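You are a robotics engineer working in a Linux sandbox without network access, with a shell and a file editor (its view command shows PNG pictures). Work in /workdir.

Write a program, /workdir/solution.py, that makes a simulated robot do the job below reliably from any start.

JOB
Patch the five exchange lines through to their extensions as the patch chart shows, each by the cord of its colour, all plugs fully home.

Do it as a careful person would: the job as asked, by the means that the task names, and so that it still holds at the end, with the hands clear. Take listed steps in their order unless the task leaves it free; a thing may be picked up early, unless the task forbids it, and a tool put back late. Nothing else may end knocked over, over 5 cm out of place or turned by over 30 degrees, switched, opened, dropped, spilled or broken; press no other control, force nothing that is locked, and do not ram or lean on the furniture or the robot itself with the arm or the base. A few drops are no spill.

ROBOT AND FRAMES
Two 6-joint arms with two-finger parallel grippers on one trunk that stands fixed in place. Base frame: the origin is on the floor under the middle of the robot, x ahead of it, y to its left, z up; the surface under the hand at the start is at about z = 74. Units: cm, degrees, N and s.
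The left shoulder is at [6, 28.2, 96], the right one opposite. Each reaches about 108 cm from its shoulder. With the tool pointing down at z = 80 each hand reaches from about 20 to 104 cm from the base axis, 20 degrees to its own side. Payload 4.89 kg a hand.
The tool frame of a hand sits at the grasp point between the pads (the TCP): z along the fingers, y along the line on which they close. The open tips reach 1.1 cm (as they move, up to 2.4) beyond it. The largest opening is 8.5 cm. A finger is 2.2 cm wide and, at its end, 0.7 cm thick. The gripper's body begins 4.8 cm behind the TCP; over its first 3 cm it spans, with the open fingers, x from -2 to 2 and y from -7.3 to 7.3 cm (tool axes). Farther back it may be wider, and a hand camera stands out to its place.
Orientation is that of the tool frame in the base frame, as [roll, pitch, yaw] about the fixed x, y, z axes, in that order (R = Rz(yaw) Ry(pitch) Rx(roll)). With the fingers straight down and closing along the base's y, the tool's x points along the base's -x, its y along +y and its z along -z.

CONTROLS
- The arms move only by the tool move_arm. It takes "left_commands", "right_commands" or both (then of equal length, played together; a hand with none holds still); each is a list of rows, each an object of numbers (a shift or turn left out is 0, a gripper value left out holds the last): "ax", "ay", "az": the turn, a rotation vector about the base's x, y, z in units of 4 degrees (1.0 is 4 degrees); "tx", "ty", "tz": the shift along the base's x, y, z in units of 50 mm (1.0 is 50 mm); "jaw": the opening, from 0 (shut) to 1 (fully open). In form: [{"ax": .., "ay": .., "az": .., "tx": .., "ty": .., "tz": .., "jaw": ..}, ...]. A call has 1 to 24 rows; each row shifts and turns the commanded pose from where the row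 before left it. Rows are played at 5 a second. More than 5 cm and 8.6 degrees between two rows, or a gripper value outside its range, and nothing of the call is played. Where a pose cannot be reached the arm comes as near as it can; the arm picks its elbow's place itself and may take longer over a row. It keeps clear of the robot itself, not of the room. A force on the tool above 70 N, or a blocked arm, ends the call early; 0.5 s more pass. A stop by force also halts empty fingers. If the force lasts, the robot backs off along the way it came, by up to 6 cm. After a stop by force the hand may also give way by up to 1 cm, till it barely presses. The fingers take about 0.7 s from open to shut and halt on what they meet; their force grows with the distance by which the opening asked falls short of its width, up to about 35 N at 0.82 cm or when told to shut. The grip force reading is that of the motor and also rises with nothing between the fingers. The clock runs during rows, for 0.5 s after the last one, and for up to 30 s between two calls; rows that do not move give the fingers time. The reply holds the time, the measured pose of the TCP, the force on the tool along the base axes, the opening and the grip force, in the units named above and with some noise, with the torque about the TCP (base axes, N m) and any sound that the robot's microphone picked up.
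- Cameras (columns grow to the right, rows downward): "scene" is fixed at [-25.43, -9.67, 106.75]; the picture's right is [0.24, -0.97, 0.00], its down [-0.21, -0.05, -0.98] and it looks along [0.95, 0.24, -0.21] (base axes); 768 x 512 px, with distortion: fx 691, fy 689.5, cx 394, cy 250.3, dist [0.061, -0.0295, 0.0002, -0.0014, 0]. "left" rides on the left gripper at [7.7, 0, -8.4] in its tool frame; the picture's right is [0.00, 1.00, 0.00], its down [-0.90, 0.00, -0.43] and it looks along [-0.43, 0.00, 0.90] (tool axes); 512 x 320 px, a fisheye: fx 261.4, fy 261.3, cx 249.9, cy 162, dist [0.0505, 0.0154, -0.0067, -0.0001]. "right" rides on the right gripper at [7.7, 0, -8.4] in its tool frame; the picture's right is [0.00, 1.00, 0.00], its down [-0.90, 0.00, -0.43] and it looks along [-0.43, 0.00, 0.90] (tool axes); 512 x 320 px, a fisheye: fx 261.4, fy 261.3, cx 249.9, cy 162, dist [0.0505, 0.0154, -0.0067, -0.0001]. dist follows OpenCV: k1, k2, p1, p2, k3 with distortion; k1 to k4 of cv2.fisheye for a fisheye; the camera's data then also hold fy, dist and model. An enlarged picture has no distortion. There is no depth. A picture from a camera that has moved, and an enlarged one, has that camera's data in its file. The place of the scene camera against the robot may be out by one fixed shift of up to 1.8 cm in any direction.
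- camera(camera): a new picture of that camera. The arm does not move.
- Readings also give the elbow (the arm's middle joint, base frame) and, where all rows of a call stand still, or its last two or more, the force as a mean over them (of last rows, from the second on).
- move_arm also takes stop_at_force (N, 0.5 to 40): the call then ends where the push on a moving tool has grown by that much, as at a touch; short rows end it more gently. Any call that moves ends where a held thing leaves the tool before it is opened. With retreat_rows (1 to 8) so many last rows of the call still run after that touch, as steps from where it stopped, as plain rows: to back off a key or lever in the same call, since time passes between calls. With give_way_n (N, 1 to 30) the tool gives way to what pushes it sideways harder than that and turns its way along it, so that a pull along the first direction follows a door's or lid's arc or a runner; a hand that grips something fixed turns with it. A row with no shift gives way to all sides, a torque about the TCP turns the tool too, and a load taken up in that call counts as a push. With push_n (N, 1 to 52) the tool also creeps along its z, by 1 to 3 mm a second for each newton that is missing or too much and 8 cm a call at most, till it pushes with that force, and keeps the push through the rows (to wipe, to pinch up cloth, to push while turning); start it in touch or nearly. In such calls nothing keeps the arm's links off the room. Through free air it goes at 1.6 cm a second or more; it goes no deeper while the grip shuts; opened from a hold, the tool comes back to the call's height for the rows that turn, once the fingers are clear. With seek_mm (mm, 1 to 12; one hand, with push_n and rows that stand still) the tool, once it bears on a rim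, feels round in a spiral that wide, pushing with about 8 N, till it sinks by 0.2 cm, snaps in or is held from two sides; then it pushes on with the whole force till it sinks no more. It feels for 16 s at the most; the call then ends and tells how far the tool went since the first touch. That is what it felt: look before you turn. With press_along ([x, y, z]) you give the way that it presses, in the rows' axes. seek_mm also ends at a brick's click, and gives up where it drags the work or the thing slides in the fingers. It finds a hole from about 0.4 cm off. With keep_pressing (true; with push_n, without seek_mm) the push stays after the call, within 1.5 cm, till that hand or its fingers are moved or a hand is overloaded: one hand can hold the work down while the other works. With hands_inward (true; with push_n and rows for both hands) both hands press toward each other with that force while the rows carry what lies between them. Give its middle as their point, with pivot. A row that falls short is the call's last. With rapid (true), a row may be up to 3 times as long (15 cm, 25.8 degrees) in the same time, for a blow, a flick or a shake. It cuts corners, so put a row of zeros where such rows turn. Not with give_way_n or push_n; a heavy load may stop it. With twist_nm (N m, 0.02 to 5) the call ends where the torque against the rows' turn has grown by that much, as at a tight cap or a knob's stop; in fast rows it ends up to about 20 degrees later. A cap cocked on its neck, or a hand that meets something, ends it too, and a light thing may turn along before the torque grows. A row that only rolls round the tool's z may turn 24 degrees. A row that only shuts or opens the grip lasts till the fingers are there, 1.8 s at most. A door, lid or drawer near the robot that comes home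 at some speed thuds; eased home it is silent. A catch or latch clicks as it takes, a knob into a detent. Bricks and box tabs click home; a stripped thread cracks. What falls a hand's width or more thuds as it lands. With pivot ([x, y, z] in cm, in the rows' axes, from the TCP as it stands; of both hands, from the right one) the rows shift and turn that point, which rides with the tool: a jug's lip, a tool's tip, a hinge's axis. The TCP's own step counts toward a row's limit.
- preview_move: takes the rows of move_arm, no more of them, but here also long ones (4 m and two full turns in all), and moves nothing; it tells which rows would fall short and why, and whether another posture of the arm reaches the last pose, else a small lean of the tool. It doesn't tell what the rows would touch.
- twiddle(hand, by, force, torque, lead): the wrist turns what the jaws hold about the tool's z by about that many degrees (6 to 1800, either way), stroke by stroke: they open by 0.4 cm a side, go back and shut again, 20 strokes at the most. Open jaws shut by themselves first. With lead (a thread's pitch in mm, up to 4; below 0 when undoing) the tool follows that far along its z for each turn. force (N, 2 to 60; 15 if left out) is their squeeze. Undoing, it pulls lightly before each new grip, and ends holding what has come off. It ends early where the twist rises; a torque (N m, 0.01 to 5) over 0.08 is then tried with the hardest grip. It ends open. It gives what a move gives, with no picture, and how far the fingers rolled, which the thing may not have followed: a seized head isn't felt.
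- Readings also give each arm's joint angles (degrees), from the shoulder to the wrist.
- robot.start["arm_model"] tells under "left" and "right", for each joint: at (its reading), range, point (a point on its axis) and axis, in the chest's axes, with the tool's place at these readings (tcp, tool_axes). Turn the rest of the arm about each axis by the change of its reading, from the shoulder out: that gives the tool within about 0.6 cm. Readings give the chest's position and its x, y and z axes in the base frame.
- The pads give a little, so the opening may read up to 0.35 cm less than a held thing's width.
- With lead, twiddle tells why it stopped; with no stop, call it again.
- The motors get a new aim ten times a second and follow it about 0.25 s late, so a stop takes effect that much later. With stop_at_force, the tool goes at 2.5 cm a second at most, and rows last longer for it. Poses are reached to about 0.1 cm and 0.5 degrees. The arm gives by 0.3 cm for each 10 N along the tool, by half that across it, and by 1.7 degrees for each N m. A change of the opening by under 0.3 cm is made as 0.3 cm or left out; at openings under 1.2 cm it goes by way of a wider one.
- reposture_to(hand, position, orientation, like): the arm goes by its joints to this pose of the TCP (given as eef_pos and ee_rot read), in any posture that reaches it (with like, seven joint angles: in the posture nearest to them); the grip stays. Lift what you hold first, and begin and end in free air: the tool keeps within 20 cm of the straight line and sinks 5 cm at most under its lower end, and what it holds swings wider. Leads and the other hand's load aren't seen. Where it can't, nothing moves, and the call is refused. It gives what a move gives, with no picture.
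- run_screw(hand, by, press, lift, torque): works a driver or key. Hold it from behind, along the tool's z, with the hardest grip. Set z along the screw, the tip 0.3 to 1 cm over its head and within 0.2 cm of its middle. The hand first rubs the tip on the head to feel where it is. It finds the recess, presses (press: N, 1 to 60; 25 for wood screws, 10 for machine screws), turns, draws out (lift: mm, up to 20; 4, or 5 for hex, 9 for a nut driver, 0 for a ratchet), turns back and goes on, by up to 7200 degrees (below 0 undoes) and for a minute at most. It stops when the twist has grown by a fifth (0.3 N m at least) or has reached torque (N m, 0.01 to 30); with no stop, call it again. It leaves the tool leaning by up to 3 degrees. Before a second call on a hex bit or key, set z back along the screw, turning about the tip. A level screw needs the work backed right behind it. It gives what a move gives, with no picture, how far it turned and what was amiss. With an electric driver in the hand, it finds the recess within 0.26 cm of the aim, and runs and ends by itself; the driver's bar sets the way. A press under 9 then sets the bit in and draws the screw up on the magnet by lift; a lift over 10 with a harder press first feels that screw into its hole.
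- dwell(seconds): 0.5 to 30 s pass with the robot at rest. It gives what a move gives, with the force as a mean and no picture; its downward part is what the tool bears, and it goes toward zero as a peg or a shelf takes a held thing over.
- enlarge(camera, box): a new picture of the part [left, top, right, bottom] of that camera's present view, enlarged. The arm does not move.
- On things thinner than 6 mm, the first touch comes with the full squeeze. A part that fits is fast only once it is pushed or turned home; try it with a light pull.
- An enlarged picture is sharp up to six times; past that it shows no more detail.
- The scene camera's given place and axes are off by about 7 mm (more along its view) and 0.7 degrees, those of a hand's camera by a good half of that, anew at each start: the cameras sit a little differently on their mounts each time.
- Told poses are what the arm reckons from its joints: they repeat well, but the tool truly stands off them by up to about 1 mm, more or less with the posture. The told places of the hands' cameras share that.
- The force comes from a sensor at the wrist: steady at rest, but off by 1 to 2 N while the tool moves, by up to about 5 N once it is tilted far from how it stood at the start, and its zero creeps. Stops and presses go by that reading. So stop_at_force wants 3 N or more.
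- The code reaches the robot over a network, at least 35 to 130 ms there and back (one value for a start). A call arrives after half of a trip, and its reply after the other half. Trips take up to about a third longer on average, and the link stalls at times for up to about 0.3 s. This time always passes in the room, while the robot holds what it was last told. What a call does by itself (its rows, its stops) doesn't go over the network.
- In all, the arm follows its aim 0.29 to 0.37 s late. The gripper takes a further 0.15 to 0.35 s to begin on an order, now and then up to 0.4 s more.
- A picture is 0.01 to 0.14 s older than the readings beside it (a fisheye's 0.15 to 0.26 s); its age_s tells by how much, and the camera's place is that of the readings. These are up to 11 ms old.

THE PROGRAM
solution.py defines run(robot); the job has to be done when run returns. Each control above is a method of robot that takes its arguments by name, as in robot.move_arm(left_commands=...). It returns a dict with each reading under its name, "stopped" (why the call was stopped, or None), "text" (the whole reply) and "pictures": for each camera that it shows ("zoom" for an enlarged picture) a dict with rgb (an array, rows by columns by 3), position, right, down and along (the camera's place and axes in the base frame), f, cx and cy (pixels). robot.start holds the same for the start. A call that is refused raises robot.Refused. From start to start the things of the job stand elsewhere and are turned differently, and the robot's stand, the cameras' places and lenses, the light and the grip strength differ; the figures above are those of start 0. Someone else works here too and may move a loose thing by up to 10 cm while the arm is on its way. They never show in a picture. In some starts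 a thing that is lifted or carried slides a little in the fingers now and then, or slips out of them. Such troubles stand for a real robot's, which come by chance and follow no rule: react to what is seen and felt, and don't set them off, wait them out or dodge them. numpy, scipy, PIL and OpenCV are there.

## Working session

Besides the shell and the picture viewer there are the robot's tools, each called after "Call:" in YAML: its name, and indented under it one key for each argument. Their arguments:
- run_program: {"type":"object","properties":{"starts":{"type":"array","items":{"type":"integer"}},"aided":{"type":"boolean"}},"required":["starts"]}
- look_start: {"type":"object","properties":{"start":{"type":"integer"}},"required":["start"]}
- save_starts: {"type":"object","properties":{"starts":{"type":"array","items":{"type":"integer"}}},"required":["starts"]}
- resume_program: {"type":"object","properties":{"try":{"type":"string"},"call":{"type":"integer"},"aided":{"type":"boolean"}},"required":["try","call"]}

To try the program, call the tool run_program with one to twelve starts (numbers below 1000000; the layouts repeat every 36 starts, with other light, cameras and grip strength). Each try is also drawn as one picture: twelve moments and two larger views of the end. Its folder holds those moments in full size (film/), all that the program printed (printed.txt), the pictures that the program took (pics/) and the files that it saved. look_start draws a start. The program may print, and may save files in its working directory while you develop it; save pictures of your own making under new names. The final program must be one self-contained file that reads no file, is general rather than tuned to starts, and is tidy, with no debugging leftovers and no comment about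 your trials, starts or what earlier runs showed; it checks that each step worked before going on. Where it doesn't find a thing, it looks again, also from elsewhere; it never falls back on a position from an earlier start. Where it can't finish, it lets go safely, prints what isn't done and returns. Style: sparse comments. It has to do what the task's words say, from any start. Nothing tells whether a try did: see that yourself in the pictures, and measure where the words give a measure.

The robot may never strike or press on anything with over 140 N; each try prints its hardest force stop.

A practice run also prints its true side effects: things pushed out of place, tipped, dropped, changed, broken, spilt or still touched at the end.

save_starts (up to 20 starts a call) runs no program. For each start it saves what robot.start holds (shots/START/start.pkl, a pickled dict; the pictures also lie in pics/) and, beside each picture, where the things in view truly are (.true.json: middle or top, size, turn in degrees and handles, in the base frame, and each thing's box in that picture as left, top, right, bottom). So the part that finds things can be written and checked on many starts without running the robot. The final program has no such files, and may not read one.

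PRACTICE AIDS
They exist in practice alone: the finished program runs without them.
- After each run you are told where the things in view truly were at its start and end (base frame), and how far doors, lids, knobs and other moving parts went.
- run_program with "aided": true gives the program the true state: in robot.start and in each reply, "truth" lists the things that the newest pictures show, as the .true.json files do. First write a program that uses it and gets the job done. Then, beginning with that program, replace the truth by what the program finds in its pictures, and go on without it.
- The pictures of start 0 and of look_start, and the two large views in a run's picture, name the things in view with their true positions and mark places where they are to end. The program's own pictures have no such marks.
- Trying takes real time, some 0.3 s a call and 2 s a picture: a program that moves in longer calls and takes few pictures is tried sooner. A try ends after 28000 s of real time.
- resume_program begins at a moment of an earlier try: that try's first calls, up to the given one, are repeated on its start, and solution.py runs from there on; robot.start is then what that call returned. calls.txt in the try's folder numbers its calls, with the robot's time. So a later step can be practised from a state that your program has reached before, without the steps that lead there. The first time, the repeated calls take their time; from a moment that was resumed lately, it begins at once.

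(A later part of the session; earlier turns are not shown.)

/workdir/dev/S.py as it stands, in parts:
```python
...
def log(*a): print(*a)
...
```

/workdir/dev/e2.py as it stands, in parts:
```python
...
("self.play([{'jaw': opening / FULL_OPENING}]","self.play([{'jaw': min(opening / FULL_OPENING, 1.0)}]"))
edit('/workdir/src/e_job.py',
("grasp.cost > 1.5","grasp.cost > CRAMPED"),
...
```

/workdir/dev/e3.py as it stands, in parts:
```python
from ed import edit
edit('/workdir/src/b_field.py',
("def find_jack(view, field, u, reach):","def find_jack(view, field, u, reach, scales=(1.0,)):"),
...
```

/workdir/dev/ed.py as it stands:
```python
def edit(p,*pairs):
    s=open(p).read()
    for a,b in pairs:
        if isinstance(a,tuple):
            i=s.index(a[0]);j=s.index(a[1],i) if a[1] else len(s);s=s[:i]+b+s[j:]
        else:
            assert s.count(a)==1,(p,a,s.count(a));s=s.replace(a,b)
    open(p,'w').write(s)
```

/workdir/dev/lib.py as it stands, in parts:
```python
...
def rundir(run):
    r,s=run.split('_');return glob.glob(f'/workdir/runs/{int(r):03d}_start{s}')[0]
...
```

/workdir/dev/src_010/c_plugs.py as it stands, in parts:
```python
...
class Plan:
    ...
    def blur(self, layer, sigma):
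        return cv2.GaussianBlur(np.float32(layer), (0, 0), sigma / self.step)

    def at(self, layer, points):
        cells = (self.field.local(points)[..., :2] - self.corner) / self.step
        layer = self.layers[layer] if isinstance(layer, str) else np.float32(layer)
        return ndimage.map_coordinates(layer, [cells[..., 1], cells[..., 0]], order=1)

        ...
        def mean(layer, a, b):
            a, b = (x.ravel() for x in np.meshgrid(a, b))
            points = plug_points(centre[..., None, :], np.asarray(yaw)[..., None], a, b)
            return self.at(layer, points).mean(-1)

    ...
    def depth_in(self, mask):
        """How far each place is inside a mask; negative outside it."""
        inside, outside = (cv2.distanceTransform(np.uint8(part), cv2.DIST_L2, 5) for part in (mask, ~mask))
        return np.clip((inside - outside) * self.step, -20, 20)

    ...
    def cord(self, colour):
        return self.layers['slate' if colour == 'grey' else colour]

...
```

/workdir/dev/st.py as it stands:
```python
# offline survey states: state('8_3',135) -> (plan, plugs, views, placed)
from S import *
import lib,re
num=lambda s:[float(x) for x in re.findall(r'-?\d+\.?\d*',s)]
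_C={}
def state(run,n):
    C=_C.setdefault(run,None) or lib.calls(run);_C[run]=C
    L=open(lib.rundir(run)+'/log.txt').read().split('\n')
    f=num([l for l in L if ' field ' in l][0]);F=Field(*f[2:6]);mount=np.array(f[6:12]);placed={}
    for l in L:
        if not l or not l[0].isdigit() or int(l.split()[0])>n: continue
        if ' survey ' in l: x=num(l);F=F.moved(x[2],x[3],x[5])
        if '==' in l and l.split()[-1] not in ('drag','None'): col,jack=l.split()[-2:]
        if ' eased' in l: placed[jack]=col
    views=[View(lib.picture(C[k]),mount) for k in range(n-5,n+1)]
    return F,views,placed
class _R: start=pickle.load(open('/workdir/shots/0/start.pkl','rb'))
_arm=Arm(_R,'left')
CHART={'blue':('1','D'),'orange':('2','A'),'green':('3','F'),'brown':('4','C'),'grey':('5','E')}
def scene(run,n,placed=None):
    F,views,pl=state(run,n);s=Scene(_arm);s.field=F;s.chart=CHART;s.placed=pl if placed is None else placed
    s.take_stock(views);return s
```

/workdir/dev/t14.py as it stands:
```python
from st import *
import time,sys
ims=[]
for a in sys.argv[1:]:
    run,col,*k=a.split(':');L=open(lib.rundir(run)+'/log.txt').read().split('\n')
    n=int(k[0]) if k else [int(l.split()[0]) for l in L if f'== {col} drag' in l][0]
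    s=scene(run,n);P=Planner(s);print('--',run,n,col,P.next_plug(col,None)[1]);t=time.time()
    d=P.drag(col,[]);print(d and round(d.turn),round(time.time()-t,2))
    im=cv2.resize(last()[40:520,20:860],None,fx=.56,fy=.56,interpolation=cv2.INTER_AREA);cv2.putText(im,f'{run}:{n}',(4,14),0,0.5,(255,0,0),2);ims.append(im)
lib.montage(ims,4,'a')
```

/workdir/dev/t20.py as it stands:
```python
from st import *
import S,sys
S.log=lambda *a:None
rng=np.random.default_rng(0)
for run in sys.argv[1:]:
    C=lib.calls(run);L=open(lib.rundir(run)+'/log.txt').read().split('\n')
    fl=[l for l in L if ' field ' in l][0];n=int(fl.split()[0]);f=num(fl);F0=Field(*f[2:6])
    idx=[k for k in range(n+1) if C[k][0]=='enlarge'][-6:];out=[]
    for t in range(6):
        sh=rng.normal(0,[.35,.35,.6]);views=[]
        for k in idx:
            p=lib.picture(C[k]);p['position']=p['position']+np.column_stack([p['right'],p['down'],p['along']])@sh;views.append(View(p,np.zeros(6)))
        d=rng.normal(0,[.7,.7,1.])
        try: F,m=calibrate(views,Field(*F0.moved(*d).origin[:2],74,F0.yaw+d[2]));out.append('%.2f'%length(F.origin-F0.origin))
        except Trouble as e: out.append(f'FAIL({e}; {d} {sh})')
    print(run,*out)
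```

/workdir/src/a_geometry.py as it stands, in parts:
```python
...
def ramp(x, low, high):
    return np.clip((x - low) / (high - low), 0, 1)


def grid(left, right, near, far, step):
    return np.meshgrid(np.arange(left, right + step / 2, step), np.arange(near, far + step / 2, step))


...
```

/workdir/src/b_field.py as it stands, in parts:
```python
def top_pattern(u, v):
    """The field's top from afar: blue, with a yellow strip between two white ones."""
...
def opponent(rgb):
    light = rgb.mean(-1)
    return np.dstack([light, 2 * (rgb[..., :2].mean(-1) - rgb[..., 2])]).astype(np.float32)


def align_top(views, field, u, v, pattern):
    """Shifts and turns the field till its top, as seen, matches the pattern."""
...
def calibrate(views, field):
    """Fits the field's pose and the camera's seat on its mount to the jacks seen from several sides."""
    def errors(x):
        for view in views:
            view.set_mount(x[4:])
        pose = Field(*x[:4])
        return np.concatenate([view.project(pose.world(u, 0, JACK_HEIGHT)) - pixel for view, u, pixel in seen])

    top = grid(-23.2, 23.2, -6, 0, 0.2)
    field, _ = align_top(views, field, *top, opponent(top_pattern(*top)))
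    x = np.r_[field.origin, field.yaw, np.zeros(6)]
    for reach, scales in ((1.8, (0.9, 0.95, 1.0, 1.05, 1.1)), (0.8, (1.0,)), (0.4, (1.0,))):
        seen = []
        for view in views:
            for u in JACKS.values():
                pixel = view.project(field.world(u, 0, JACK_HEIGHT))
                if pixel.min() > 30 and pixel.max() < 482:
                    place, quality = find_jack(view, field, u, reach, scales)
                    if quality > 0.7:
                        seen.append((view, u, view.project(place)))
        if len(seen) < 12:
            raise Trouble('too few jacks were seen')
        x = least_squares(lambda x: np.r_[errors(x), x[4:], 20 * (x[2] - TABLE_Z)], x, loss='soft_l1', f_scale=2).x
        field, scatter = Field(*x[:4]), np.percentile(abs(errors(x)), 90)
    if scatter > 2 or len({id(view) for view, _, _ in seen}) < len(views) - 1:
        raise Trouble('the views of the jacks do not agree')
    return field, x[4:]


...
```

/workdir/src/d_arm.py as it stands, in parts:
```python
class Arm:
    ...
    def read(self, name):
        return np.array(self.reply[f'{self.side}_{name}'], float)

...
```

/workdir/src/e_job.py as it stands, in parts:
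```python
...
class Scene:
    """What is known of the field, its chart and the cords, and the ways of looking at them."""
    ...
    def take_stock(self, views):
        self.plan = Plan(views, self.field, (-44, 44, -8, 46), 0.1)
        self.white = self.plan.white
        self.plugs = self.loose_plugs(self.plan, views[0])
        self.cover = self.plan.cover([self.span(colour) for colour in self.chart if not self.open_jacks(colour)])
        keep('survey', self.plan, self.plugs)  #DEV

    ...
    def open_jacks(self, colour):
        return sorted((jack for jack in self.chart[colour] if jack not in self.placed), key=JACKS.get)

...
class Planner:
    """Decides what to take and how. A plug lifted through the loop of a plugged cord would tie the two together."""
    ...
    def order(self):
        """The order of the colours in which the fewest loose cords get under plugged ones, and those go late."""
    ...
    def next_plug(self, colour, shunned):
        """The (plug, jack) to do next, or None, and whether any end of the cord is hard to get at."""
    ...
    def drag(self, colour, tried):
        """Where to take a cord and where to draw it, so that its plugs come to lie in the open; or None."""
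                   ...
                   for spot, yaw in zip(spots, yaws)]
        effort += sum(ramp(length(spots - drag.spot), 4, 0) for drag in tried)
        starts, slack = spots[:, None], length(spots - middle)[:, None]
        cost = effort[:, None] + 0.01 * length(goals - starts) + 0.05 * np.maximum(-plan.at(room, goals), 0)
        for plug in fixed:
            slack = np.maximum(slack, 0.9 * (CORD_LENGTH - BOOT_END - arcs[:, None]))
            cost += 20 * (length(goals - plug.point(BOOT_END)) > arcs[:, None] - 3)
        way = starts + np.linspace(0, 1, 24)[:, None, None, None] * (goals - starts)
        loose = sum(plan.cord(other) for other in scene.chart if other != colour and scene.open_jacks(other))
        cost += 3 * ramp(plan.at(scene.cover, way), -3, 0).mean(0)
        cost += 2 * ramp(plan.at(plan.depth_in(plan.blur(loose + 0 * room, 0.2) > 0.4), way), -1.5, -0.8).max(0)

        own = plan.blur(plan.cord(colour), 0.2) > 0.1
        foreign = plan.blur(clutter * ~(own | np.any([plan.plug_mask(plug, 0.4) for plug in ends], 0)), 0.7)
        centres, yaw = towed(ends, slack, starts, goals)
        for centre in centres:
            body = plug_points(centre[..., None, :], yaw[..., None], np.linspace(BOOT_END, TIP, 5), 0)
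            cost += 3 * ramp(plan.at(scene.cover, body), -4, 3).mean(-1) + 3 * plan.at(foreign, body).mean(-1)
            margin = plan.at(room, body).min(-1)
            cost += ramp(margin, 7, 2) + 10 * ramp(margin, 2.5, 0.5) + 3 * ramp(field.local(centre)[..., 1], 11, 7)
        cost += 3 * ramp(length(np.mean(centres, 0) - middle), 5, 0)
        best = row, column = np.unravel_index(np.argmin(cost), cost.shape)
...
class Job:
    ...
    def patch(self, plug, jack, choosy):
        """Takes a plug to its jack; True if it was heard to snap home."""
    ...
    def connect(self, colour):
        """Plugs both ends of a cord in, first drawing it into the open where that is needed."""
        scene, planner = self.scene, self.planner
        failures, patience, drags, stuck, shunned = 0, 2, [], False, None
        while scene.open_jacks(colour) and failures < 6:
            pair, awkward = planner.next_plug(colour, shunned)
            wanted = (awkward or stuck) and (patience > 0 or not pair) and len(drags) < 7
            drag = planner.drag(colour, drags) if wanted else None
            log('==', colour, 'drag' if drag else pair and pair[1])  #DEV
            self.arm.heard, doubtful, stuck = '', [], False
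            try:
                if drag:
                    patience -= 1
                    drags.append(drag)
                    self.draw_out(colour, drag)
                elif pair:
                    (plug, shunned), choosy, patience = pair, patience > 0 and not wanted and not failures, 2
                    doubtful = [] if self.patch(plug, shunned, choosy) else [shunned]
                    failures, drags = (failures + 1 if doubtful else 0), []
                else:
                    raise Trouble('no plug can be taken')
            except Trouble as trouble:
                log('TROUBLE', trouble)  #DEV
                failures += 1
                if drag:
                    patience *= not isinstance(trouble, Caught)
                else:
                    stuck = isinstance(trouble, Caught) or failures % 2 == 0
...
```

```bash
cd /workdir/dev; cat > e4.py <<'E'
from ed import edit
edit('/workdir/src/b_field.py',
("""    top = grid(-23.2, 23.2, -6, 0, 0.2)
    field, _ = align_top(views, field, *top, opponent(top_pattern(*top)))
""",""))
E
python e4.py; sed -i 's/d=rng.normal(0,\[.7,.7,1.\])/d=rng.normal(0,[.55,.55,1.])/' t20.py; python t20.py 10_18 10_2 10_3 10_13 10_15 10_16 10_17 10_19 9_1 9_7 9_8
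cat > t22.py <<'E'
from st import *
import S
S.log=lambda *a:None
# empty-table robustness
F,views,_=state('10_2',26)
for v in views: v.rgb[:]=150+np.random.rand(*v.rgb.shape)
s=Scene(_arm:=__import__('st')._arm);s.field=F;s.chart=CHART;s.take_stock(views);P=Planner(s)
print(s.plugs,P.order(),P.next_plug('green',None),P.drag('green',[]))
for run in '10_31 10_6 10_2 10_3 10_12 10_13 10_14 10_15 10_16 10_17 10_18 10_19 9_0 9_1 9_4 9_5 9_7 9_8 9_9 9_10 9_11 9_22'.split():
    L=open(lib.rundir(run)+'/log.txt').read().split('\n');n=[int(l.split()[0]) for l in L if ' survey ' in l][0]
    print(run,' '.join(c[:4] for c in Planner(scene(run,n)).order()),end=' | ')
E
python t22.py; python t14.py 10_14:orange 9_22:orange 9_5:orange 9_9:orange 10_16:orange 10_18:green:325 10_17:orange 10_15:orange | grep -v option
```

```text
10_18 0.01 0.01 0.01 0.01 0.01 0.01
10_2 0.00 0.01 0.01 0.00 0.00 0.01
10_3 0.01 0.01 0.01 0.01 0.01 0.01
10_13 0.01 0.00 0.01 0.01 0.01 0.01
10_15 0.01 0.01 0.01 0.01 0.00 0.01
10_16 0.01 0.01 FAIL(too few jacks were seen; [ 0.9  -0.71 -0.59] [ 0.38 -0.02 -0.17]) 0.01 0.01 0.01
10_17 0.01 0.01 0.01 FAIL(too few jacks were seen; [-0.53 -1.71 -1.14] [-0.44 -0.41 -1.06]) 0.01 0.01
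10_19 0.00 0.00 0.00 0.00 0.00 0.00
9_1 0.01 0.01 FAIL(too few jacks were seen; [-2.07  0.14 -0.03] [0.42 0.22 0.34]) 0.01 0.01 0.01
9_7 0.10 0.10 0.10 0.10 0.10 0.10
9_8 0.03 0.03 0.03 0.03 0.03 0.03
[] ('blue', 'orange', 'green', 'brown', 'grey') (None, True) None
10_31 grey blue brow oran gree | 10_6 grey blue brow oran gree | 10_2 grey blue brow oran gree | 10_3 grey blue brow oran gree | 10_12 grey blue brow oran gree | 10_13 grey blue brow oran gree | 10_14 grey blue brow oran gree | 10_15 gree grey blue brow oran | 10_16 grey blue brow oran gree | 10_17 grey blue brow oran gree | 10_18 grey blue brow oran gree | 10_19 grey blue brow oran gree | 9_0 grey blue brow oran gree | 9_1 grey blue brow oran gree | 9_4 grey blue brow oran gree | 9_5 grey blue brow oran gree | 9_7 grey blue brow oran gree | 9_8 grey blue brow oran gree | 9_9 grey blue brow oran gree | 9_10 gree grey blue brow oran | 9_11 grey blue brow oran gree | 9_22 grey blue brow oran gree | -- 10_14 191 orange True
drag [13.6 22.5] [-25.  26.] 1.91 5.9 [array([-16.27,  21.23]), array([-12.48,  27.55])]
-85 0.2
-- 9_22 208 orange True
drag [20.6 25. ] [-29.  24.] 2.62 10.3 [array([-14.4 ,  19.93]), array([-17.23,  26.73])]
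-90 0.26
-- 9_5 196 orange True
drag [14.  23.4] [-25.  26.] 0.49 7.1 [array([-14.91,  21.23]), array([-12.27,  28.11])]
-64 0.44
-- 9_9 196 orange True
drag [ 6.3 28.3] [-31.  22.] 0.51 24.0 [array([-13.98,  25.49]), array([-16.04,  18.41])]
-72 0.42
-- 10_16 197 orange True
drag [ 8.3 22.1] [-29.  24.] 0.4 27.0 [array([-14.89,  25.75]), array([-17.76,  18.96])]
-62 0.34
-- 10_18 325 green False
drag [17.  22.8] [-31.  26.] 0.7 13.1 [array([-17.65,  28.25]), array([-20.15,  21.32])]
-71 0.62
-- 10_17 197 orange True
drag [ 6.6 21.2] [-25.  26.] 0.32 29.9 [array([-13.03,  26.98]), array([-17.17,  20.89])]
-57 0.35
-- 10_15 194 orange True
drag [ 2.7 22. ] [-21.  22.] 0.24 5.7 [array([-12.42,  17.38]), array([-8.8 , 23.81])]
-55 0.19
```

View /workdir/view/a.png

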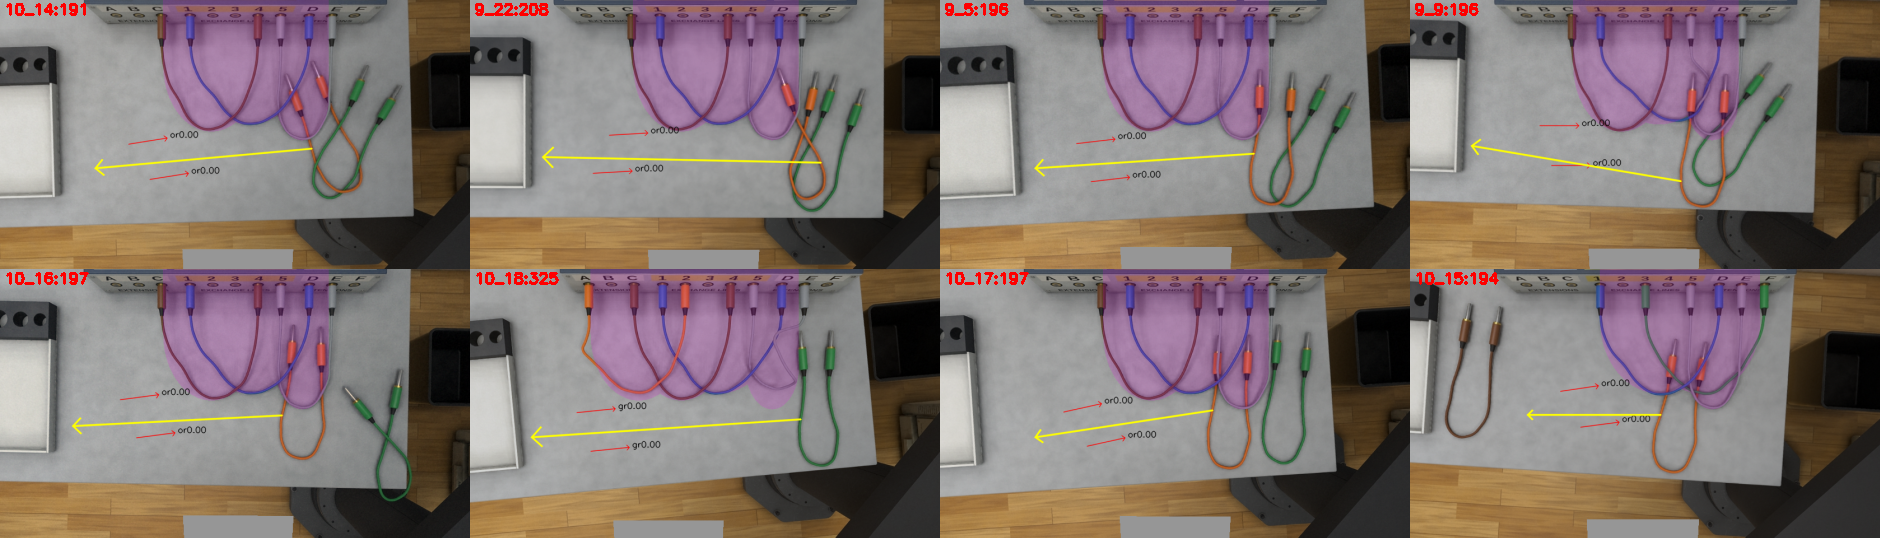

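```bash
cd /workdir/dev; cat > e5.py <<'E'
from ed import edit
edit('/workdir/src/e_job.py',
("""        loose = sum(plan.cord(other) for other in scene.chart if other != colour and scene.open_jacks(other))
        cost += 3 * ramp(plan.at(scene.cover, way), -3, 0).mean(0)
        cost += 2 * ramp(plan.at(plan.depth_in(plan.blur(loose + 0 * room, 0.2) > 0.4), way), -1.5, -0.8).max(0)
""","""        cost += 3 * ramp(plan.at(scene.cover, way), -3, 0).mean(0)
        for other in scene.chart:
            if other != colour and scene.open_jacks(other):
                cost += 2 * ramp(plan.at(plan.depth_in(plan.blur(plan.cord(other), 0.2) > 0.4), way), -1.5, -0.8).max(0)
"""),
("failures, patience, drags, stuck, shunned = 0, 2, [], False, None","failures, drags, drags_left, stuck, shunned = 0, [], 2, False, None"),
("(patience > 0 or not pair)","(drags_left > 0 or not pair)"),
("patience -= 1","drags_left -= 1"),
("""                    (plug, shunned), choosy, patience = pair, patience > 0 and not wanted and not failures, 2
                    doubtful = [] if self.patch(plug, shunned, choosy) else [shunned]
                    failures, drags = (failures + 1 if doubtful else 0), []
""","""                    (plug, shunned), drags_left = pair, 2
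                    snapped = self.patch(plug, shunned, choosy=not (awkward or failures))
                    failures, doubtful, drags = (0, [], []) if snapped else (failures + 1, [shunned], [])
"""),
("""                if drag:
                    patience *= not isinstance(trouble, Caught)
                else:
                    stuck = isinstance(trouble, Caught) or failures % 2 == 0
""","""                if not drag:
                    stuck = isinstance(trouble, Caught) or failures % 2 == 0
                elif isinstance(trouble, Caught):
                    drags_left = 0
"""))
E
python e5.py; python t14.py 10_14:orange 10_15:orange | grep -v option; cd ..; python build.py dev && mkdir -p dev/src_011 && cp src/*.py dev/src_011/
```

```text
-- 10_14 191 orange True
drag [13.6 22.5] [-25.  26.] 1.91 5.9 [array([-16.27,  21.23]), array([-12.48,  27.55])]
-85 0.23
-- 10_15 194 orange True
drag [ 2.7 22. ] [-21.  22.] 0.24 5.7 [array([-12.42,  17.38]), array([-8.8 , 23.81])]
-55 0.23
1334 lines
```

Call:
run_program:
  starts: [14,18,20,21,23,24,25,26,27,28,29,30]
  aided: true

```text
start 14: the program ran to its end; ended at 599 s after 338 calls; force stops 0; side effects: none; picture: runs/011_start14/film.png
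truly, at the start (base frame, cm): patch cord middle [68.7, 28.5, 74.3]; jack plug middle [80.5, 23.9, 74.7], turned -123.0 degrees; jack plug middle [77.9, 19.2, 74.7], turned -123.0 degrees; patch cord middle [58.8, 21.6, 74.3]; jack plug middle [68.8, 12.7, 74.7], turned -143.0 degrees; jack plug middle [64.0, 10.1, 74.7], turned -143.0 degrees; patch cord middle [49.2, 13.2, 74.3]; jack plug middle [60.1, 6.2, 74.7], turned -135.0 degrees; jack plug middle [56.6, 2.1, 74.7], turned -135.0 degrees; patch cord middle [37.6, 1.7, 74.4]; jack plug middle [50.0, -0.9, 74.7], turned -116.0 degrees; jack plug middle [48.1, -5.9, 74.7], turned -114.0 degrees; patch cord middle [36.2, 1.6, 74.6]; jack plug middle [42.8, -10.0, 74.7], turned -161.0 degrees; jack plug middle [36.5, -11.2, 74.7], turned -168.0 degrees; jack field middle [70.3, -7.1, 78.4], turned -137.0 degrees
truly, at the end (base frame, cm): patch cord middle [60.8, 9.3, 76.2]; jack plug middle [74.8, 6.3, 78.2], turned -136.0 degrees; jack plug middle [63.0, -4.8, 78.2], turned -137.0 degrees; patch cord middle [56.0, 4.3, 76.2]; jack plug middle [71.3, 3.0, 78.2], turned -136.0 degrees; jack plug middle [56.8, -10.8, 78.2], turned -137.0 degrees; patch cord middle [48.6, -1.3, 76.1]; jack plug middle [60.3, -7.5, 78.2], turned -137.0 degrees; jack plug middle [54.0, -13.4, 78.2], turned -137.0 degrees; patch cord middle [65.0, 9.4, 78.5]; jack plug middle [80.3, 11.5, 78.2], turned -136.0 degrees; jack plug middle [68.6, 0.4, 78.2], turned -136.0 degrees; patch cord middle [54.4, -2.6, 78.3]; jack plug middle [65.8, -2.3, 78.2], turned 44.0 degrees; jack plug middle [51.3, -16.0, 78.2], turned -137.0 degrees; jack field middle [70.3, -7.1, 78.4], turned -137.0 degrees
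All five lines are patched.

start 18: the program ran to its end; ended at 737 s after 403 calls; force stops 0; side effects: none; picture: runs/011_start18/film.png
truly, at the start (base frame, cm): patch cord middle [70.7, 32.1, 74.3]; jack plug middle [79.0, 22.3, 74.7], turned -155.0 degrees; jack plug middle [74.3, 19.7, 74.7], turned -155.0 degrees; patch cord middle [57.4, 22.1, 74.3]; jack plug middle [66.9, 12.8, 74.7], turned -146.0 degrees; jack plug middle [62.0, 10.4, 74.7], turned -146.0 degrees; patch cord middle [49.4, 14.0, 74.3]; jack plug middle [60.0, 6.8, 74.7], turned -136.0 degrees; jack plug middle [56.4, 2.7, 74.7], turned -136.0 degrees; patch cord middle [40.7, 12.0, 74.3]; jack plug middle [49.2, 2.5, 74.7], turned -151.0 degrees; jack plug middle [44.6, -0.3, 74.7], turned -152.0 degrees; patch cord middle [30.9, -0.1, 74.3]; jack plug middle [42.6, -6.5, 74.7], turned -130.0 degrees; jack plug middle [38.5, -10.1, 74.7], turned -130.0 degrees; jack field middle [66.5, -8.2, 78.4], turned -140.0 degrees
truly, at the end (base frame, cm): patch cord middle [57.8, 8.6, 76.2]; jack plug middle [71.8, 4.8, 78.2], turned -140.0 degrees; jack plug middle [59.4, -5.5, 78.2], turned -141.0 degrees; patch cord middle [52.9, 4.1, 76.3]; jack plug middle [68.1, 1.7, 78.2], turned -140.0 degrees; jack plug middle [52.8, -11.0, 78.2], turned -141.0 degrees; patch cord middle [45.6, -0.8, 76.1]; jack plug middle [56.5, -8.0, 78.2], turned -140.0 degrees; jack plug middle [49.9, -13.4, 78.2], turned -140.0 degrees; patch cord middle [64.7, 13.8, 76.4]; jack plug middle [77.7, 9.7, 78.2], turned -140.0 degrees; jack plug middle [65.2, -0.7, 78.2], turned -140.0 degrees; patch cord middle [47.7, -0.3, 76.8]; jack plug middle [62.3, -3.1, 78.2], turned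 -140.0 degrees; jack plug middle [46.9, -15.9, 78.2], turned -141.0 degrees; jack field middle [66.5, -8.2, 78.4], turned -140.0 degrees
All five lines are patched.

start 20: the program ran to its end; ended at 680 s after 390 calls; force stops 0; side effects: none; picture: runs/011_start20/film.png
truly, at the start (base frame, cm): patch cord middle [63.2, 36.2, 74.3]; jack plug middle [69.1, 25.0, 74.7], turned -165.0 degrees; jack plug middle [64.1, 23.2, 74.7], turned -165.0 degrees; patch cord middle [56.1, 18.5, 74.4]; jack plug middle [68.3, 12.6, 74.7], turned -128.0 degrees; jack plug middle [64.1, 9.2, 74.7], turned -125.0 degrees; patch cord middle [49.0, 14.5, 74.5]; jack plug middle [59.3, 8.3, 74.7], turned -136.0 degrees; jack plug middle [57.1, 3.2, 74.7], turned -135.0 degrees; patch cord middle [43.9, 7.9, 74.3]; jack plug middle [54.0, 0.3, 74.7], turned -139.0 degrees; jack plug middle [50.2, -3.5, 74.7], turned -139.0 degrees; patch cord middle [29.2, -1.4, 74.3]; jack plug middle [41.3, -7.0, 74.7], turned -127.0 degrees; jack plug middle [37.4, -10.8, 74.7], turned -126.0 degrees; jack field middle [68.2, -6.7, 78.4], turned -131.0 degrees
truly, at the end (base frame, cm): patch cord middle [57.1, 8.7, 76.1]; jack plug middle [71.3, 7.0, 78.2], turned -131.0 degrees; jack plug middle [60.7, -5.2, 78.2], turned -131.0 degrees; patch cord middle [52.8, 3.1, 76.1]; jack plug middle [68.2, 3.4, 78.2], turned -131.0 degrees; jack plug middle [55.1, -11.7, 78.2], turned -132.0 degrees; patch cord middle [46.0, -3.2, 76.2]; jack plug middle [58.2, -8.1, 78.2], turned -131.0 degrees; jack plug middle [52.6, -14.6, 78.2], turned -131.0 degrees; patch cord middle [62.8, 15.0, 76.2]; jack plug middle [76.3, 12.7, 78.2], turned -131.0 degrees; jack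 plug middle [65.7, 0.5, 78.2], turned -131.0 degrees; patch cord middle [48.2, -2.1, 76.8]; jack plug middle [63.2, -2.4, 78.2], turned -131.0 degrees; jack plug middle [50.1, -17.5, 78.2], turned -131.0 degrees; jack field middle [68.2, -6.7, 78.4], turned -131.0 degrees
All five lines are patched.

start 21: the program ran to its end; ended at 575 s after 337 calls; force stops 0; side effects: none; picture: runs/011_start21/film.png
truly, at the start (base frame, cm): patch cord middle [71.5, 27.7, 74.3]; jack plug middle [80.5, 18.8, 74.7], turned -147.0 degrees; jack plug middle [76.2, 15.5, 74.7], turned -147.0 degrees; patch cord middle [57.6, 13.9, 74.3]; jack plug middle [70.6, 11.1, 74.7], turned -114.0 degrees; jack plug middle [67.7, 6.5, 74.7], turned -114.0 degrees; patch cord middle [52.2, 9.4, 74.3]; jack plug middle [63.1, 2.6, 74.7], turned -135.0 degrees; jack plug middle [59.5, -1.5, 74.7], turned -135.0 degrees; patch cord middle [46.6, 4.8, 74.3]; jack plug middle [55.6, -4.2, 74.7], turned -148.0 degrees; jack plug middle [51.2, -7.4, 74.7], turned -148.0 degrees; patch cord middle [38.2, -4.2, 74.3]; jack plug middle [46.3, -14.7, 74.7], turned -154.0 degrees; jack plug middle [41.2, -16.3, 74.7], turned -154.0 degrees; jack field middle [67.9, -11.6, 78.4], turned -133.0 degrees
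truly, at the end (base frame, cm): patch cord middle [57.3, 4.1, 76.2]; jack plug middle [71.5, 2.0, 78.2], turned -132.0 degrees; jack plug middle [60.5, -9.9, 78.2], turned -133.0 degrees; patch cord middle [53.4, -0.9, 77.2]; jack plug middle [68.2, -1.5, 78.2], turned -132.0 degrees; jack plug middle [54.7, -16.2, 78.2], turned 47.0 degrees; patch cord middle [45.8, -7.4, 76.2]; jack plug middle [57.9, -12.7, 78.2], turned -133.0 degrees; jack plug middle [52.1, -19.0, 78.2], turned -133.0 degrees; patch cord middle [63.1, 10.3, 76.2]; jack plug middle [76.6, 7.6, 78.2], turned -133.0 degrees; jack plug middle [65.7, -4.3, 78.2], turned -133.0 degrees; patch cord middle [47.8, -6.7, 76.1]; jack plug middle [63.1, -7.1, 78.2], turned -132.0 degrees; jack plug middle [49.5, -21.8, 78.2], turned -133.0 degrees; jack field middle [67.9, -11.6, 78.4], turned -133.0 degrees
All five lines are patched.

start 23: the program ran to its end; ended at 600 s after 333 calls; force stops 0; side effects: none; picture: runs/011_start23/film.png
truly, at the start (base frame, cm): patch cord middle [69.5, 29.9, 74.3]; jack plug middle [79.4, 22.0, 74.7], turned -139.0 degrees; jack plug middle [75.5, 18.3, 74.7], turned -147.0 degrees; patch cord middle [59.5, 26.5, 74.3]; jack plug middle [67.2, 16.4, 74.7], turned -154.0 degrees; jack plug middle [62.4, 13.7, 74.7], turned -158.0 degrees; patch cord middle [51.5, 11.5, 74.3]; jack plug middle [62.1, 4.1, 74.7], turned -137.0 degrees; jack plug middle [58.4, 0.2, 74.7], turned -137.0 degrees; patch cord middle [37.7, 6.9, 74.3]; jack plug middle [48.4, 0.1, 74.7], turned -135.0 degrees; jack plug middle [44.9, -4.0, 74.7], turned -135.0 degrees; patch cord middle [31.3, -1.8, 74.3]; jack plug middle [41.8, -10.0, 74.7], turned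 -140.0 degrees; jack plug middle [37.2, -12.9, 74.7], turned -140.0 degrees; jack field middle [70.9, -6.2, 78.4], turned -135.0 degrees
truly, at the end (base frame, cm): patch cord middle [60.8, 9.9, 76.1]; jack plug middle [75.0, 7.2, 78.2], turned -135.0 degrees; jack plug middle [63.5, -4.2, 78.2], turned -135.0 degrees; patch cord middle [56.2, 4.7, 76.2]; jack plug middle [71.6, 3.8, 78.2], turned -135.0 degrees; jack plug middle [57.5, -10.3, 78.2], turned -135.0 degrees; patch cord middle [48.7, -1.3, 76.1]; jack plug middle [60.9, -6.9, 78.2], turned -135.0 degrees; jack plug middle [54.8, -13.0, 78.2], turned -135.0 degrees; patch cord middle [66.4, 15.4, 76.2]; jack plug middle [80.4, 12.6, 78.2], turned -135.0 degrees; jack plug middle [68.9, 1.2, 78.2], turned -135.0 degrees; patch cord middle [51.3, -0.2, 76.3]; jack plug middle [66.2, -1.5, 78.2], turned -135.0 degrees; jack plug middle [52.1, -15.6, 78.2], turned -135.0 degrees; jack field middle [70.9, -6.2, 78.4], turned -135.0 degrees
All five lines are patched.

start 24: the program ran to its end; ended at 580 s after 338 calls; force stops 0; side effects: none; picture: runs/011_start24/film.png
truly, at the start (base frame, cm): patch cord middle [73.0, 26.5, 74.3]; jack plug middle [80.2, 16.0, 74.7], turned -158.0 degrees; jack plug middle [75.4, 13.6, 74.7], turned -158.0 degrees; patch cord middle [61.9, 11.1, 74.3]; jack plug middle [74.4, 6.6, 74.7], turned -121.0 degrees; jack plug middle [70.9, 2.4, 74.7], turned -121.0 degrees; patch cord middle [53.0, 5.4, 74.3]; jack plug middle [65.1, 0.9, 74.7], turned -123.0 degrees; jack plug middle [62.5, -3.8, 74.7], turned -123.0 degrees; patch cord middle [44.4, -1.7, 74.3]; jack plug middle [56.2, -6.3, 74.7], turned -124.0 degrees; jack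 plug middle [53.5, -11.0, 74.7], turned -124.0 degrees; patch cord middle [35.0, -7.5, 74.3]; jack plug middle [47.4, -12.2, 74.7], turned -122.0 degrees; jack plug middle [43.9, -16.3, 74.7], turned -122.0 degrees; patch chart middle [84.3, -31.1, 89.6], turned -135.0 degrees
truly, at the end (base frame, cm): patch cord middle [64.2, 4.1, 76.1]; jack plug middle [78.3, 1.3, 78.2], turned -135.0 degrees; jack plug middle [66.8, -10.0, 78.2], turned -136.0 degrees; patch cord middle [59.5, -1.2, 76.2]; jack plug middle [74.9, -2.1, 78.2], turned -135.0 degrees; jack plug middle [60.7, -16.1, 78.2], turned -136.0 degrees; patch cord middle [52.1, -7.0, 76.2]; jack plug middle [64.1, -12.7, 78.2], turned -135.0 degrees; jack plug middle [58.0, -18.8, 78.2], turned -135.0 degrees; patch cord middle [70.8, 10.1, 76.4]; jack plug middle [83.7, 6.7, 78.2], turned -135.0 degrees; jack plug middle [72.2, -4.7, 78.2], turned -136.0 degrees; patch cord middle [54.6, -5.9, 76.3]; jack plug middle [69.5, -7.4, 78.2], turned -135.0 degrees; jack plug middle [55.3, -21.4, 78.2], turned -135.0 degrees; jack field middle [74.1, -12.1, 78.4], turned -135.0 degrees
All five lines are patched.

start 25: the program ran to its end; ended at 730 s after 413 calls; force stops 0; side effects: none; picture: runs/011_start25/film.png
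truly, at the start (base frame, cm): patch cord middle [60.8, 28.5, 74.5]; jack plug middle [72.2, 23.3, 74.7], turned -127.0 degrees; jack plug middle [69.7, 18.9, 74.7], turned -129.0 degrees; patch cord middle [60.6, 23.2, 74.3]; jack plug middle [67.4, 11.7, 74.7], turned -162.0 degrees; jack plug middle [61.9, 10.8, 74.7], turned -159.0 degrees; patch cord middle [51.0, 13.1, 74.3]; jack plug middle [60.5, 4.5, 74.7], turned -144.0 degrees; jack plug middle [56.4, 1.0, 74.7], turned -144.0 degrees; patch cord middle [42.4, 7.6, 74.3]; jack plug middle [50.7, -2.0, 74.7], turned -152.0 degrees; jack plug middle [46.1, -4.9, 74.7], turned -152.0 degrees; patch cord middle [31.5, -0.1, 74.3]; jack plug middle [42.4, -7.8, 74.7], turned -137.0 degrees; jack plug middle [37.9, -10.9, 74.7], turned -137.0 degrees; jack field middle [68.1, -10.2, 78.4], turned -135.0 degrees
truly, at the end (base frame, cm): patch cord middle [58.1, 5.9, 76.1]; jack plug middle [72.1, 3.2, 78.2], turned -135.0 degrees; jack plug middle [60.7, -8.2, 78.2], turned -135.0 degrees; patch cord middle [53.4, 0.7, 76.2]; jack plug middle [68.7, -0.2, 78.2], turned -135.0 degrees; jack plug middle [54.7, -14.3, 78.2], turned -135.0 degrees; patch cord middle [46.6, -4.8, 76.0]; jack plug middle [58.0, -10.9, 78.2], turned -135.0 degrees; jack plug middle [52.0, -17.0, 78.2], turned -135.0 degrees; patch cord middle [64.5, 11.8, 76.5]; jack plug middle [77.5, 8.6, 78.2], turned -135.0 degrees; jack plug middle [66.1, -2.9, 78.2], turned -135.0 degrees; patch cord middle [48.2, -4.5, 76.7]; jack plug middle [63.4, -5.6, 78.2], turned -134.0 degrees; jack plug middle [49.3, -19.7, 78.2], turned -135.0 degrees; jack field middle [68.1, -10.2, 78.4], turned -135.0 degrees
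All five lines are patched.

start 26: the program ran to its end; ended at 591 s after 342 calls; force stops 0; side effects: none; picture: runs/011_start26/film.png
truly, at the start (base frame, cm): patch cord middle [64.3, 28.4, 74.3]; jack plug middle [75.8, 23.1, 74.7], turned -127.0 degrees; jack plug middle [72.9, 18.6, 74.7], turned -127.0 degrees; patch cord middle [56.1, 23.0, 74.3]; jack plug middle [65.9, 14.0, 74.7], turned -144.0 degrees; jack plug middle [61.1, 11.4, 74.7], turned -144.0 degrees; patch cord middle [46.8, 11.7, 74.3]; jack plug middle [58.1, 5.6, 74.7], turned -131.0 degrees; jack plug middle [54.9, 1.2, 74.7], turned -131.0 degrees; patch cord middle [39.5, 5.4, 74.3]; jack plug middle [50.1, -1.5, 74.7], turned -136.0 degrees; jack plug middle [46.5, -5.5, 74.7], turned -136.0 degrees; patch cord middle [30.7, -3.7, 74.3]; jack plug middle [42.1, -10.5, 74.7], turned -132.0 degrees; jack plug middle [37.9, -14.0, 74.7], turned -132.0 degrees; jack field middle [65.8, -8.4, 78.4], turned -140.0 degrees
truly, at the end (base frame, cm): patch cord middle [57.2, 8.5, 76.1]; jack plug middle [71.0, 4.6, 78.2], turned -140.0 degrees; jack plug middle [58.6, -5.8, 78.2], turned -140.0 degrees; patch cord middle [52.0, 3.6, 76.2]; jack plug middle [67.3, 1.5, 78.2], turned -140.0 degrees; jack plug middle [52.0, -11.3, 78.2], turned -140.0 degrees; patch cord middle [44.2, -1.5, 76.1]; jack plug middle [55.7, -8.2, 78.2], turned -140.0 degrees; jack plug middle [49.1, -13.8, 78.2], turned -140.0 degrees; patch cord middle [64.1, 14.0, 76.3]; jack plug middle [76.8, 9.5, 78.2], turned -140.0 degrees; jack plug middle [64.5, -0.9, 78.2], turned -140.0 degrees; patch cord middle [46.9, -0.6, 76.3]; jack plug middle [61.5, -3.4, 78.2], turned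 -140.0 degrees; jack plug middle [46.2, -16.2, 78.2], turned -140.0 degrees; jack field middle [65.8, -8.4, 78.4], turned -140.0 degrees
All five lines are patched.

start 27: the program ran to its end; ended at 650 s after 362 calls; force stops 0; side effects: none; picture: runs/011_start27/film.png
truly, at the start (base frame, cm): patch cord middle [66.2, 31.9, 74.3]; jack plug middle [74.5, 22.3, 74.7], turned -152.0 degrees; jack plug middle [69.9, 19.4, 74.7], turned -152.0 degrees; patch cord middle [61.2, 18.0, 74.3]; jack plug middle [72.4, 10.8, 74.7], turned -134.0 degrees; jack plug middle [68.0, 7.5, 74.7], turned -134.0 degrees; patch cord middle [51.1, 9.5, 74.3]; jack plug middle [61.9, 2.5, 74.7], turned -135.0 degrees; jack plug middle [58.3, -1.6, 74.7], turned -135.0 degrees; patch cord middle [37.8, 4.0, 74.3]; jack plug middle [49.5, -0.6, 74.7], turned -124.0 degrees; jack plug middle [46.9, -5.3, 74.7], turned -124.0 degrees; patch cord middle [32.3, -6.9, 74.3]; jack plug middle [44.3, -12.7, 74.7], turned -128.0 degrees; jack plug middle [40.3, -16.5, 74.7], turned -128.0 degrees; jack field middle [71.2, -7.5, 78.4], turned -134.0 degrees
truly, at the end (base frame, cm): patch cord middle [61.0, 8.5, 76.1]; jack plug middle [75.2, 6.0, 78.2], turned -134.0 degrees; jack plug middle [63.8, -5.6, 78.2], turned -135.0 degrees; patch cord middle [56.3, 3.1, 76.2]; jack plug middle [71.8, 2.5, 78.2], turned -134.0 degrees; jack plug middle [57.8, -11.8, 78.2], turned -135.0 degrees; patch cord middle [49.1, -2.8, 76.2]; jack plug middle [61.2, -8.3, 78.2], turned -134.0 degrees; jack plug middle [55.2, -14.5, 78.2], turned -134.0 degrees; patch cord middle [67.2, 14.5, 76.4]; jack plug middle [80.5, 11.4, 78.2], turned -134.0 degrees; jack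 plug middle [69.2, -0.2, 78.2], turned -135.0 degrees; patch cord middle [51.6, -1.7, 76.3]; jack plug middle [66.5, -2.9, 78.2], turned -134.0 degrees; jack plug middle [52.5, -17.2, 78.2], turned -134.0 degrees; jack field middle [71.2, -7.5, 78.4], turned -134.0 degrees
All five lines are patched.

start 28: the program ran to its end; ended at 599 s after 345 calls; force stops 0; side effects: none; picture: runs/011_start28/film.png
truly, at the start (base frame, cm): patch cord middle [74.2, 28.4, 74.3]; jack plug middle [82.9, 19.2, 74.7], turned -150.0 degrees; jack plug middle [78.5, 16.1, 74.7], turned -150.0 degrees; patch cord middle [59.1, 15.7, 74.3]; jack plug middle [70.1, 8.3, 74.7], turned -135.0 degrees; jack plug middle [65.8, 5.0, 74.7], turned -135.0 degrees; patch cord middle [52.9, 9.6, 74.3]; jack plug middle [62.6, 1.3, 74.7], turned -143.0 degrees; jack plug middle [58.6, -2.3, 74.7], turned -143.0 degrees; patch cord middle [44.4, 5.4, 74.3]; jack plug middle [52.9, -3.9, 74.7], turned -150.0 degrees; jack plug middle [48.4, -6.9, 74.7], turned -150.0 degrees; patch cord middle [32.7, -4.6, 74.3]; jack plug middle [44.0, -11.7, 74.7], turned -133.0 degrees; jack plug middle [39.7, -15.0, 74.7], turned -133.0 degrees; jack field middle [71.7, -7.8, 78.4], turned -134.0 degrees
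truly, at the end (base frame, cm): patch cord middle [61.3, 8.0, 76.1]; jack plug middle [75.5, 5.7, 78.2], turned -134.0 degrees; jack plug middle [64.3, -5.9, 78.2], turned -134.0 degrees; patch cord middle [56.7, 2.7, 76.2]; jack plug middle [72.2, 2.2, 78.2], turned -134.0 degrees; jack plug middle [58.3, -12.1, 78.2], turned -134.0 degrees; patch cord middle [49.4, -3.3, 76.2]; jack plug middle [61.6, -8.7, 78.2], turned -134.0 degrees; jack plug middle [55.7, -14.9, 78.2], turned -134.0 degrees; patch cord middle [67.7, 14.3, 76.3]; jack plug middle [80.8, 11.2, 78.2], turned -134.0 degrees; jack plug middle [69.5, -0.5, 78.2], turned -134.0 degrees; patch cord middle [52.0, -2.1, 76.3]; jack plug middle [66.9, -3.2, 78.2], turned -134.0 degrees; jack plug middle [53.0, -17.6, 78.2], turned -134.0 degrees; jack field middle [71.7, -7.8, 78.4], turned -134.0 degrees
All five lines are patched.

start 29: the program ran to its end; ended at 615 s after 340 calls; force stops 0; side effects: none; picture: runs/011_start29/film.png
truly, at the start (base frame, cm): patch cord middle [70.6, 31.5, 74.3]; jack plug middle [76.9, 20.3, 74.7], turned -169.0 degrees; jack plug middle [71.7, 18.9, 74.7], turned -169.0 degrees; patch cord middle [52.9, 18.9, 74.3]; jack plug middle [64.9, 13.2, 74.7], turned -127.0 degrees; jack plug middle [61.0, 9.4, 74.7], turned -127.0 degrees; patch cord middle [44.3, 14.5, 74.3]; jack plug middle [55.1, 7.5, 74.7], turned -136.0 degrees; jack plug middle [51.5, 3.5, 74.7], turned -136.0 degrees; patch cord middle [42.7, 5.1, 74.3]; jack plug middle [51.7, -3.8, 74.7], turned -147.0 degrees; jack plug middle [47.4, -7.0, 74.7], turned -147.0 degrees; patch cord middle [29.8, -1.3, 74.3]; jack plug middle [41.5, -7.6, 74.7], turned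 -130.0 degrees; jack plug middle [37.4, -11.3, 74.7], turned -130.0 degrees; jack field middle [69.1, -5.7, 78.4], turned -132.0 degrees
truly, at the end (base frame, cm): patch cord middle [57.9, 9.4, 76.1]; jack plug middle [72.6, 7.9, 78.2], turned -132.0 degrees; jack plug middle [61.7, -4.1, 78.2], turned -133.0 degrees; patch cord middle [54.0, 4.6, 76.2]; jack plug middle [69.3, 4.3, 78.2], turned -132.0 degrees; jack plug middle [55.9, -10.4, 78.2], turned -133.0 degrees; patch cord middle [47.2, -1.4, 76.0]; jack plug middle [59.1, -6.9, 78.2], turned -132.0 degrees; jack plug middle [53.3, -13.2, 78.2], turned -132.0 degrees; patch cord middle [64.1, 16.1, 76.3]; jack plug middle [77.7, 13.5, 78.2], turned -132.0 degrees; jack plug middle [66.8, 1.6, 78.2], turned -133.0 degrees; patch cord middle [48.9, -0.9, 76.7]; jack plug middle [64.2, -1.3, 78.2], turned -132.0 degrees; jack plug middle [50.8, -16.1, 78.2], turned -132.0 degrees; jack field middle [69.1, -5.7, 78.4], turned -132.0 degrees
All five lines are patched.

start 30: the program ran to its end; ended at 680 s after 393 calls; force stops 0; side effects: none; picture: runs/011_start30/film.png
truly, at the start (base frame, cm): patch cord middle [75.1, 22.5, 74.3]; jack plug middle [85.9, 15.9, 74.7], turned -134.0 degrees; jack plug middle [82.4, 11.7, 74.7], turned -134.0 degrees; patch cord middle [62.4, 24.8, 74.3]; jack plug middle [70.5, 14.2, 74.7], turned -154.0 degrees; jack plug middle [65.4, 12.6, 74.7], turned -154.0 degrees; patch cord middle [43.5, 13.7, 74.3]; jack plug middle [56.1, 9.3, 74.7], turned -121.0 degrees; jack plug middle [52.9, 5.1, 74.7], turned -120.0 degrees; patch cord middle [38.1, 6.3, 74.3]; jack plug middle [49.0, 0.9, 74.7], turned -131.0 degrees; jack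 plug middle [46.5, -4.4, 74.7], turned -133.0 degrees; patch cord middle [30.8, 0.6, 74.3]; jack plug middle [40.9, -8.2, 74.7], turned -143.0 degrees; jack plug middle [36.1, -10.8, 74.7], turned -143.0 degrees; jack field middle [65.2, -8.7, 78.4], turned -134.0 degrees
truly, at the end (base frame, cm): patch cord middle [55.1, 7.4, 76.2]; jack plug middle [69.2, 4.8, 78.2], turned -134.0 degrees; jack plug middle [57.9, -6.7, 78.2], turned -135.0 degrees; patch cord middle [50.5, 2.2, 76.3]; jack plug middle [65.8, 1.4, 78.2], turned -134.0 degrees; jack plug middle [51.8, -12.9, 78.2], turned -135.0 degrees; patch cord middle [43.2, -3.8, 76.1]; jack plug middle [55.2, -9.5, 78.2], turned -134.0 degrees; jack plug middle [49.2, -15.6, 78.2], turned -134.0 degrees; patch cord middle [61.6, 13.3, 76.4]; jack plug middle [74.5, 10.2, 78.2], turned -134.0 degrees; jack plug middle [63.2, -1.3, 78.2], turned -134.0 degrees; patch cord middle [45.3, -3.2, 76.1]; jack plug middle [60.5, -4.1, 78.2], turned -134.0 degrees; jack plug middle [46.5, -18.3, 78.2], turned -135.0 degrees; jack field middle [65.2, -8.7, 78.4], turned -134.0 degrees
All five lines are patched.
```

```bash
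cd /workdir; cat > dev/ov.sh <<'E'
for d in /workdir/runs/$1_start*; do echo "${d##*start}: $(grep -E '==|TROUBLE|trouble|seek|HEARD' $d/log.txt | awk '{ if ($3=="==") printf "%s:%s-%s ", $1, substr($4,1,4), $5; else if ($3=="seek") printf "(s) "; else {$2=""; printf "[%s] ", $0} }')"; done
E
bash dev/ov.sh 011; for d in runs/011_start*; do echo "$(grep ' gap ' $d/log.txt | awk '{printf "%s ", $5}') | max push $(grep ' push ' $d/log.txt | awk '{print $4}' | sort -n | tail -1)"; done
```

```text
14: 26:grey-E 54:grey-5 83:blue-D 110:blue-1 138:brow-4 166:brow-C 195:oran-drag 214:oran-A 240:oran-2 269:gree-3 296:gree-F 
18: 26:grey-E 52:grey-5 83:blue-D 110:blue-1 137:brow-4 166:brow-C 195:oran-drag 214:oran-drag 234:oran-A 261:oran-2 287:gree-3 [290  TROUBLE another cord lies too close to the plug] 297:gree-drag 317:gree-F 344:gree-drag 363:gree-3 
20: 26:grey-E 54:grey-drag 73:grey-drag 92:grey-5 119:blue-D 145:blue-1 172:brow-4 198:brow-C 226:oran-drag 245:oran-A 271:oran-2 300:gree-drag 321:gree-3 349:gree-F 
21: 26:gree-3 54:gree-F 83:grey-E 111:grey-5 138:blue-D 169:blue-1 196:brow-4 223:brow-C 250:oran-drag 269:oran-A 296:oran-2 
23: 26:grey-E 52:grey-5 80:blue-D 108:blue-1 134:brow-4 (s) 163:brow-C 191:oran-drag 210:oran-A 240:oran-2 266:gree-3 293:gree-F 
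24: 26:grey-E 53:grey-5 80:blue-D 109:blue-1 (s) 137:brow-4 (s) 165:brow-C 195:oran-drag 214:oran-A 241:oran-2 271:gree-3 297:gree-F 
25: 26:grey-E (s) 56:grey-5 85:blue-D 114:blue-1 140:brow-4 (s) 170:brow-C (s) 197:oran-drag 217:oran-drag 236:oran-A 263:oran-2 (s) 292:gree-drag 312:gree-F (s) 341:gree-3 [344  TROUBLE another cord lies too close to the plug] 351:gree-drag 370:gree-3 
26: 27:grey-E 54:grey-5 83:blue-D 109:blue-1 138:brow-4 165:brow-C (s) 197:oran-drag 216:oran-A 242:oran-2 271:gree-3 298:gree-F 
27: 26:grey-E 55:grey-5 83:blue-D 114:blue-1 142:brow-4 173:brow-C 202:oran-drag 221:oran-drag 240:oran-A 267:oran-2 294:gree-3 321:gree-F 
28: 26:grey-E 56:grey-5 85:blue-D 115:blue-1 (s) 147:brow-4 175:brow-C 204:oran-drag 223:oran-A 250:oran-2 277:gree-3 303:gree-F 
29: 26:grey-E 54:grey-5 81:blue-D 110:blue-1 137:brow-4 167:brow-C 195:oran-drag 214:oran-A 241:oran-2 268:gree-3 296:gree-F (s) 
30: 26:gree-3 53:gree-F (s) 83:grey-E 111:grey-5 137:blue-D 165:blue-1 195:brow-drag 214:brow-4 242:brow-C 268:oran-drag 287:oran-drag 306:oran-A 332:oran-drag 351:oran-2 
0.08 0.08 0.04 0.08 0.06 0.08 0.1 0.1 0.12 0.08  | max push 28
0.02 0.02 0.02 0.02 0.02 0.04 0.04 0.04 0.06 0.06  | max push 28
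0.02 0.04 0.06 0.06 0.06 0.08 0.06 0.04 0.06 0.02  | max push 28
-0.02 -0.02 -0.04 -0.06 -0.06 -0.04 -0.04 -0.02 -0.02 -0.04  | max push 28
-0.0 -0.0 -0.04 -0.04 -0.06 -0.04 -0.02 -0.02 -0.0 -0.04  | max push 28
-0.02 -0.02 -0.02 -0.02 -0.02 -0.02 -0.02 -0.0 0.02 -0.02  | max push 28
0.02 0.02 0.02 0.02 0.02 0.02 -0.0 -0.02 -0.0 -0.02  | max push 28
-0.02 -0.0 -0.0 -0.0 -0.0 0.02 0.02 0.02 0.02 0.04  | max push 28
0.04 0.04 0.02 0.04 0.02 0.04 0.06 0.04 0.06 0.04  | max push 22
0.08 0.06 0.04 0.06 0.04 0.08 0.06 0.06 0.08 0.06  | max push 22
0.04 0.04 0.06 0.06 0.02 0.06 0.06 0.08 0.08 0.04  | max push 22
0.02 0.04 0.04 0.04 0.04 0.06 0.06 0.02 0.04 0.02  | max push 28
```

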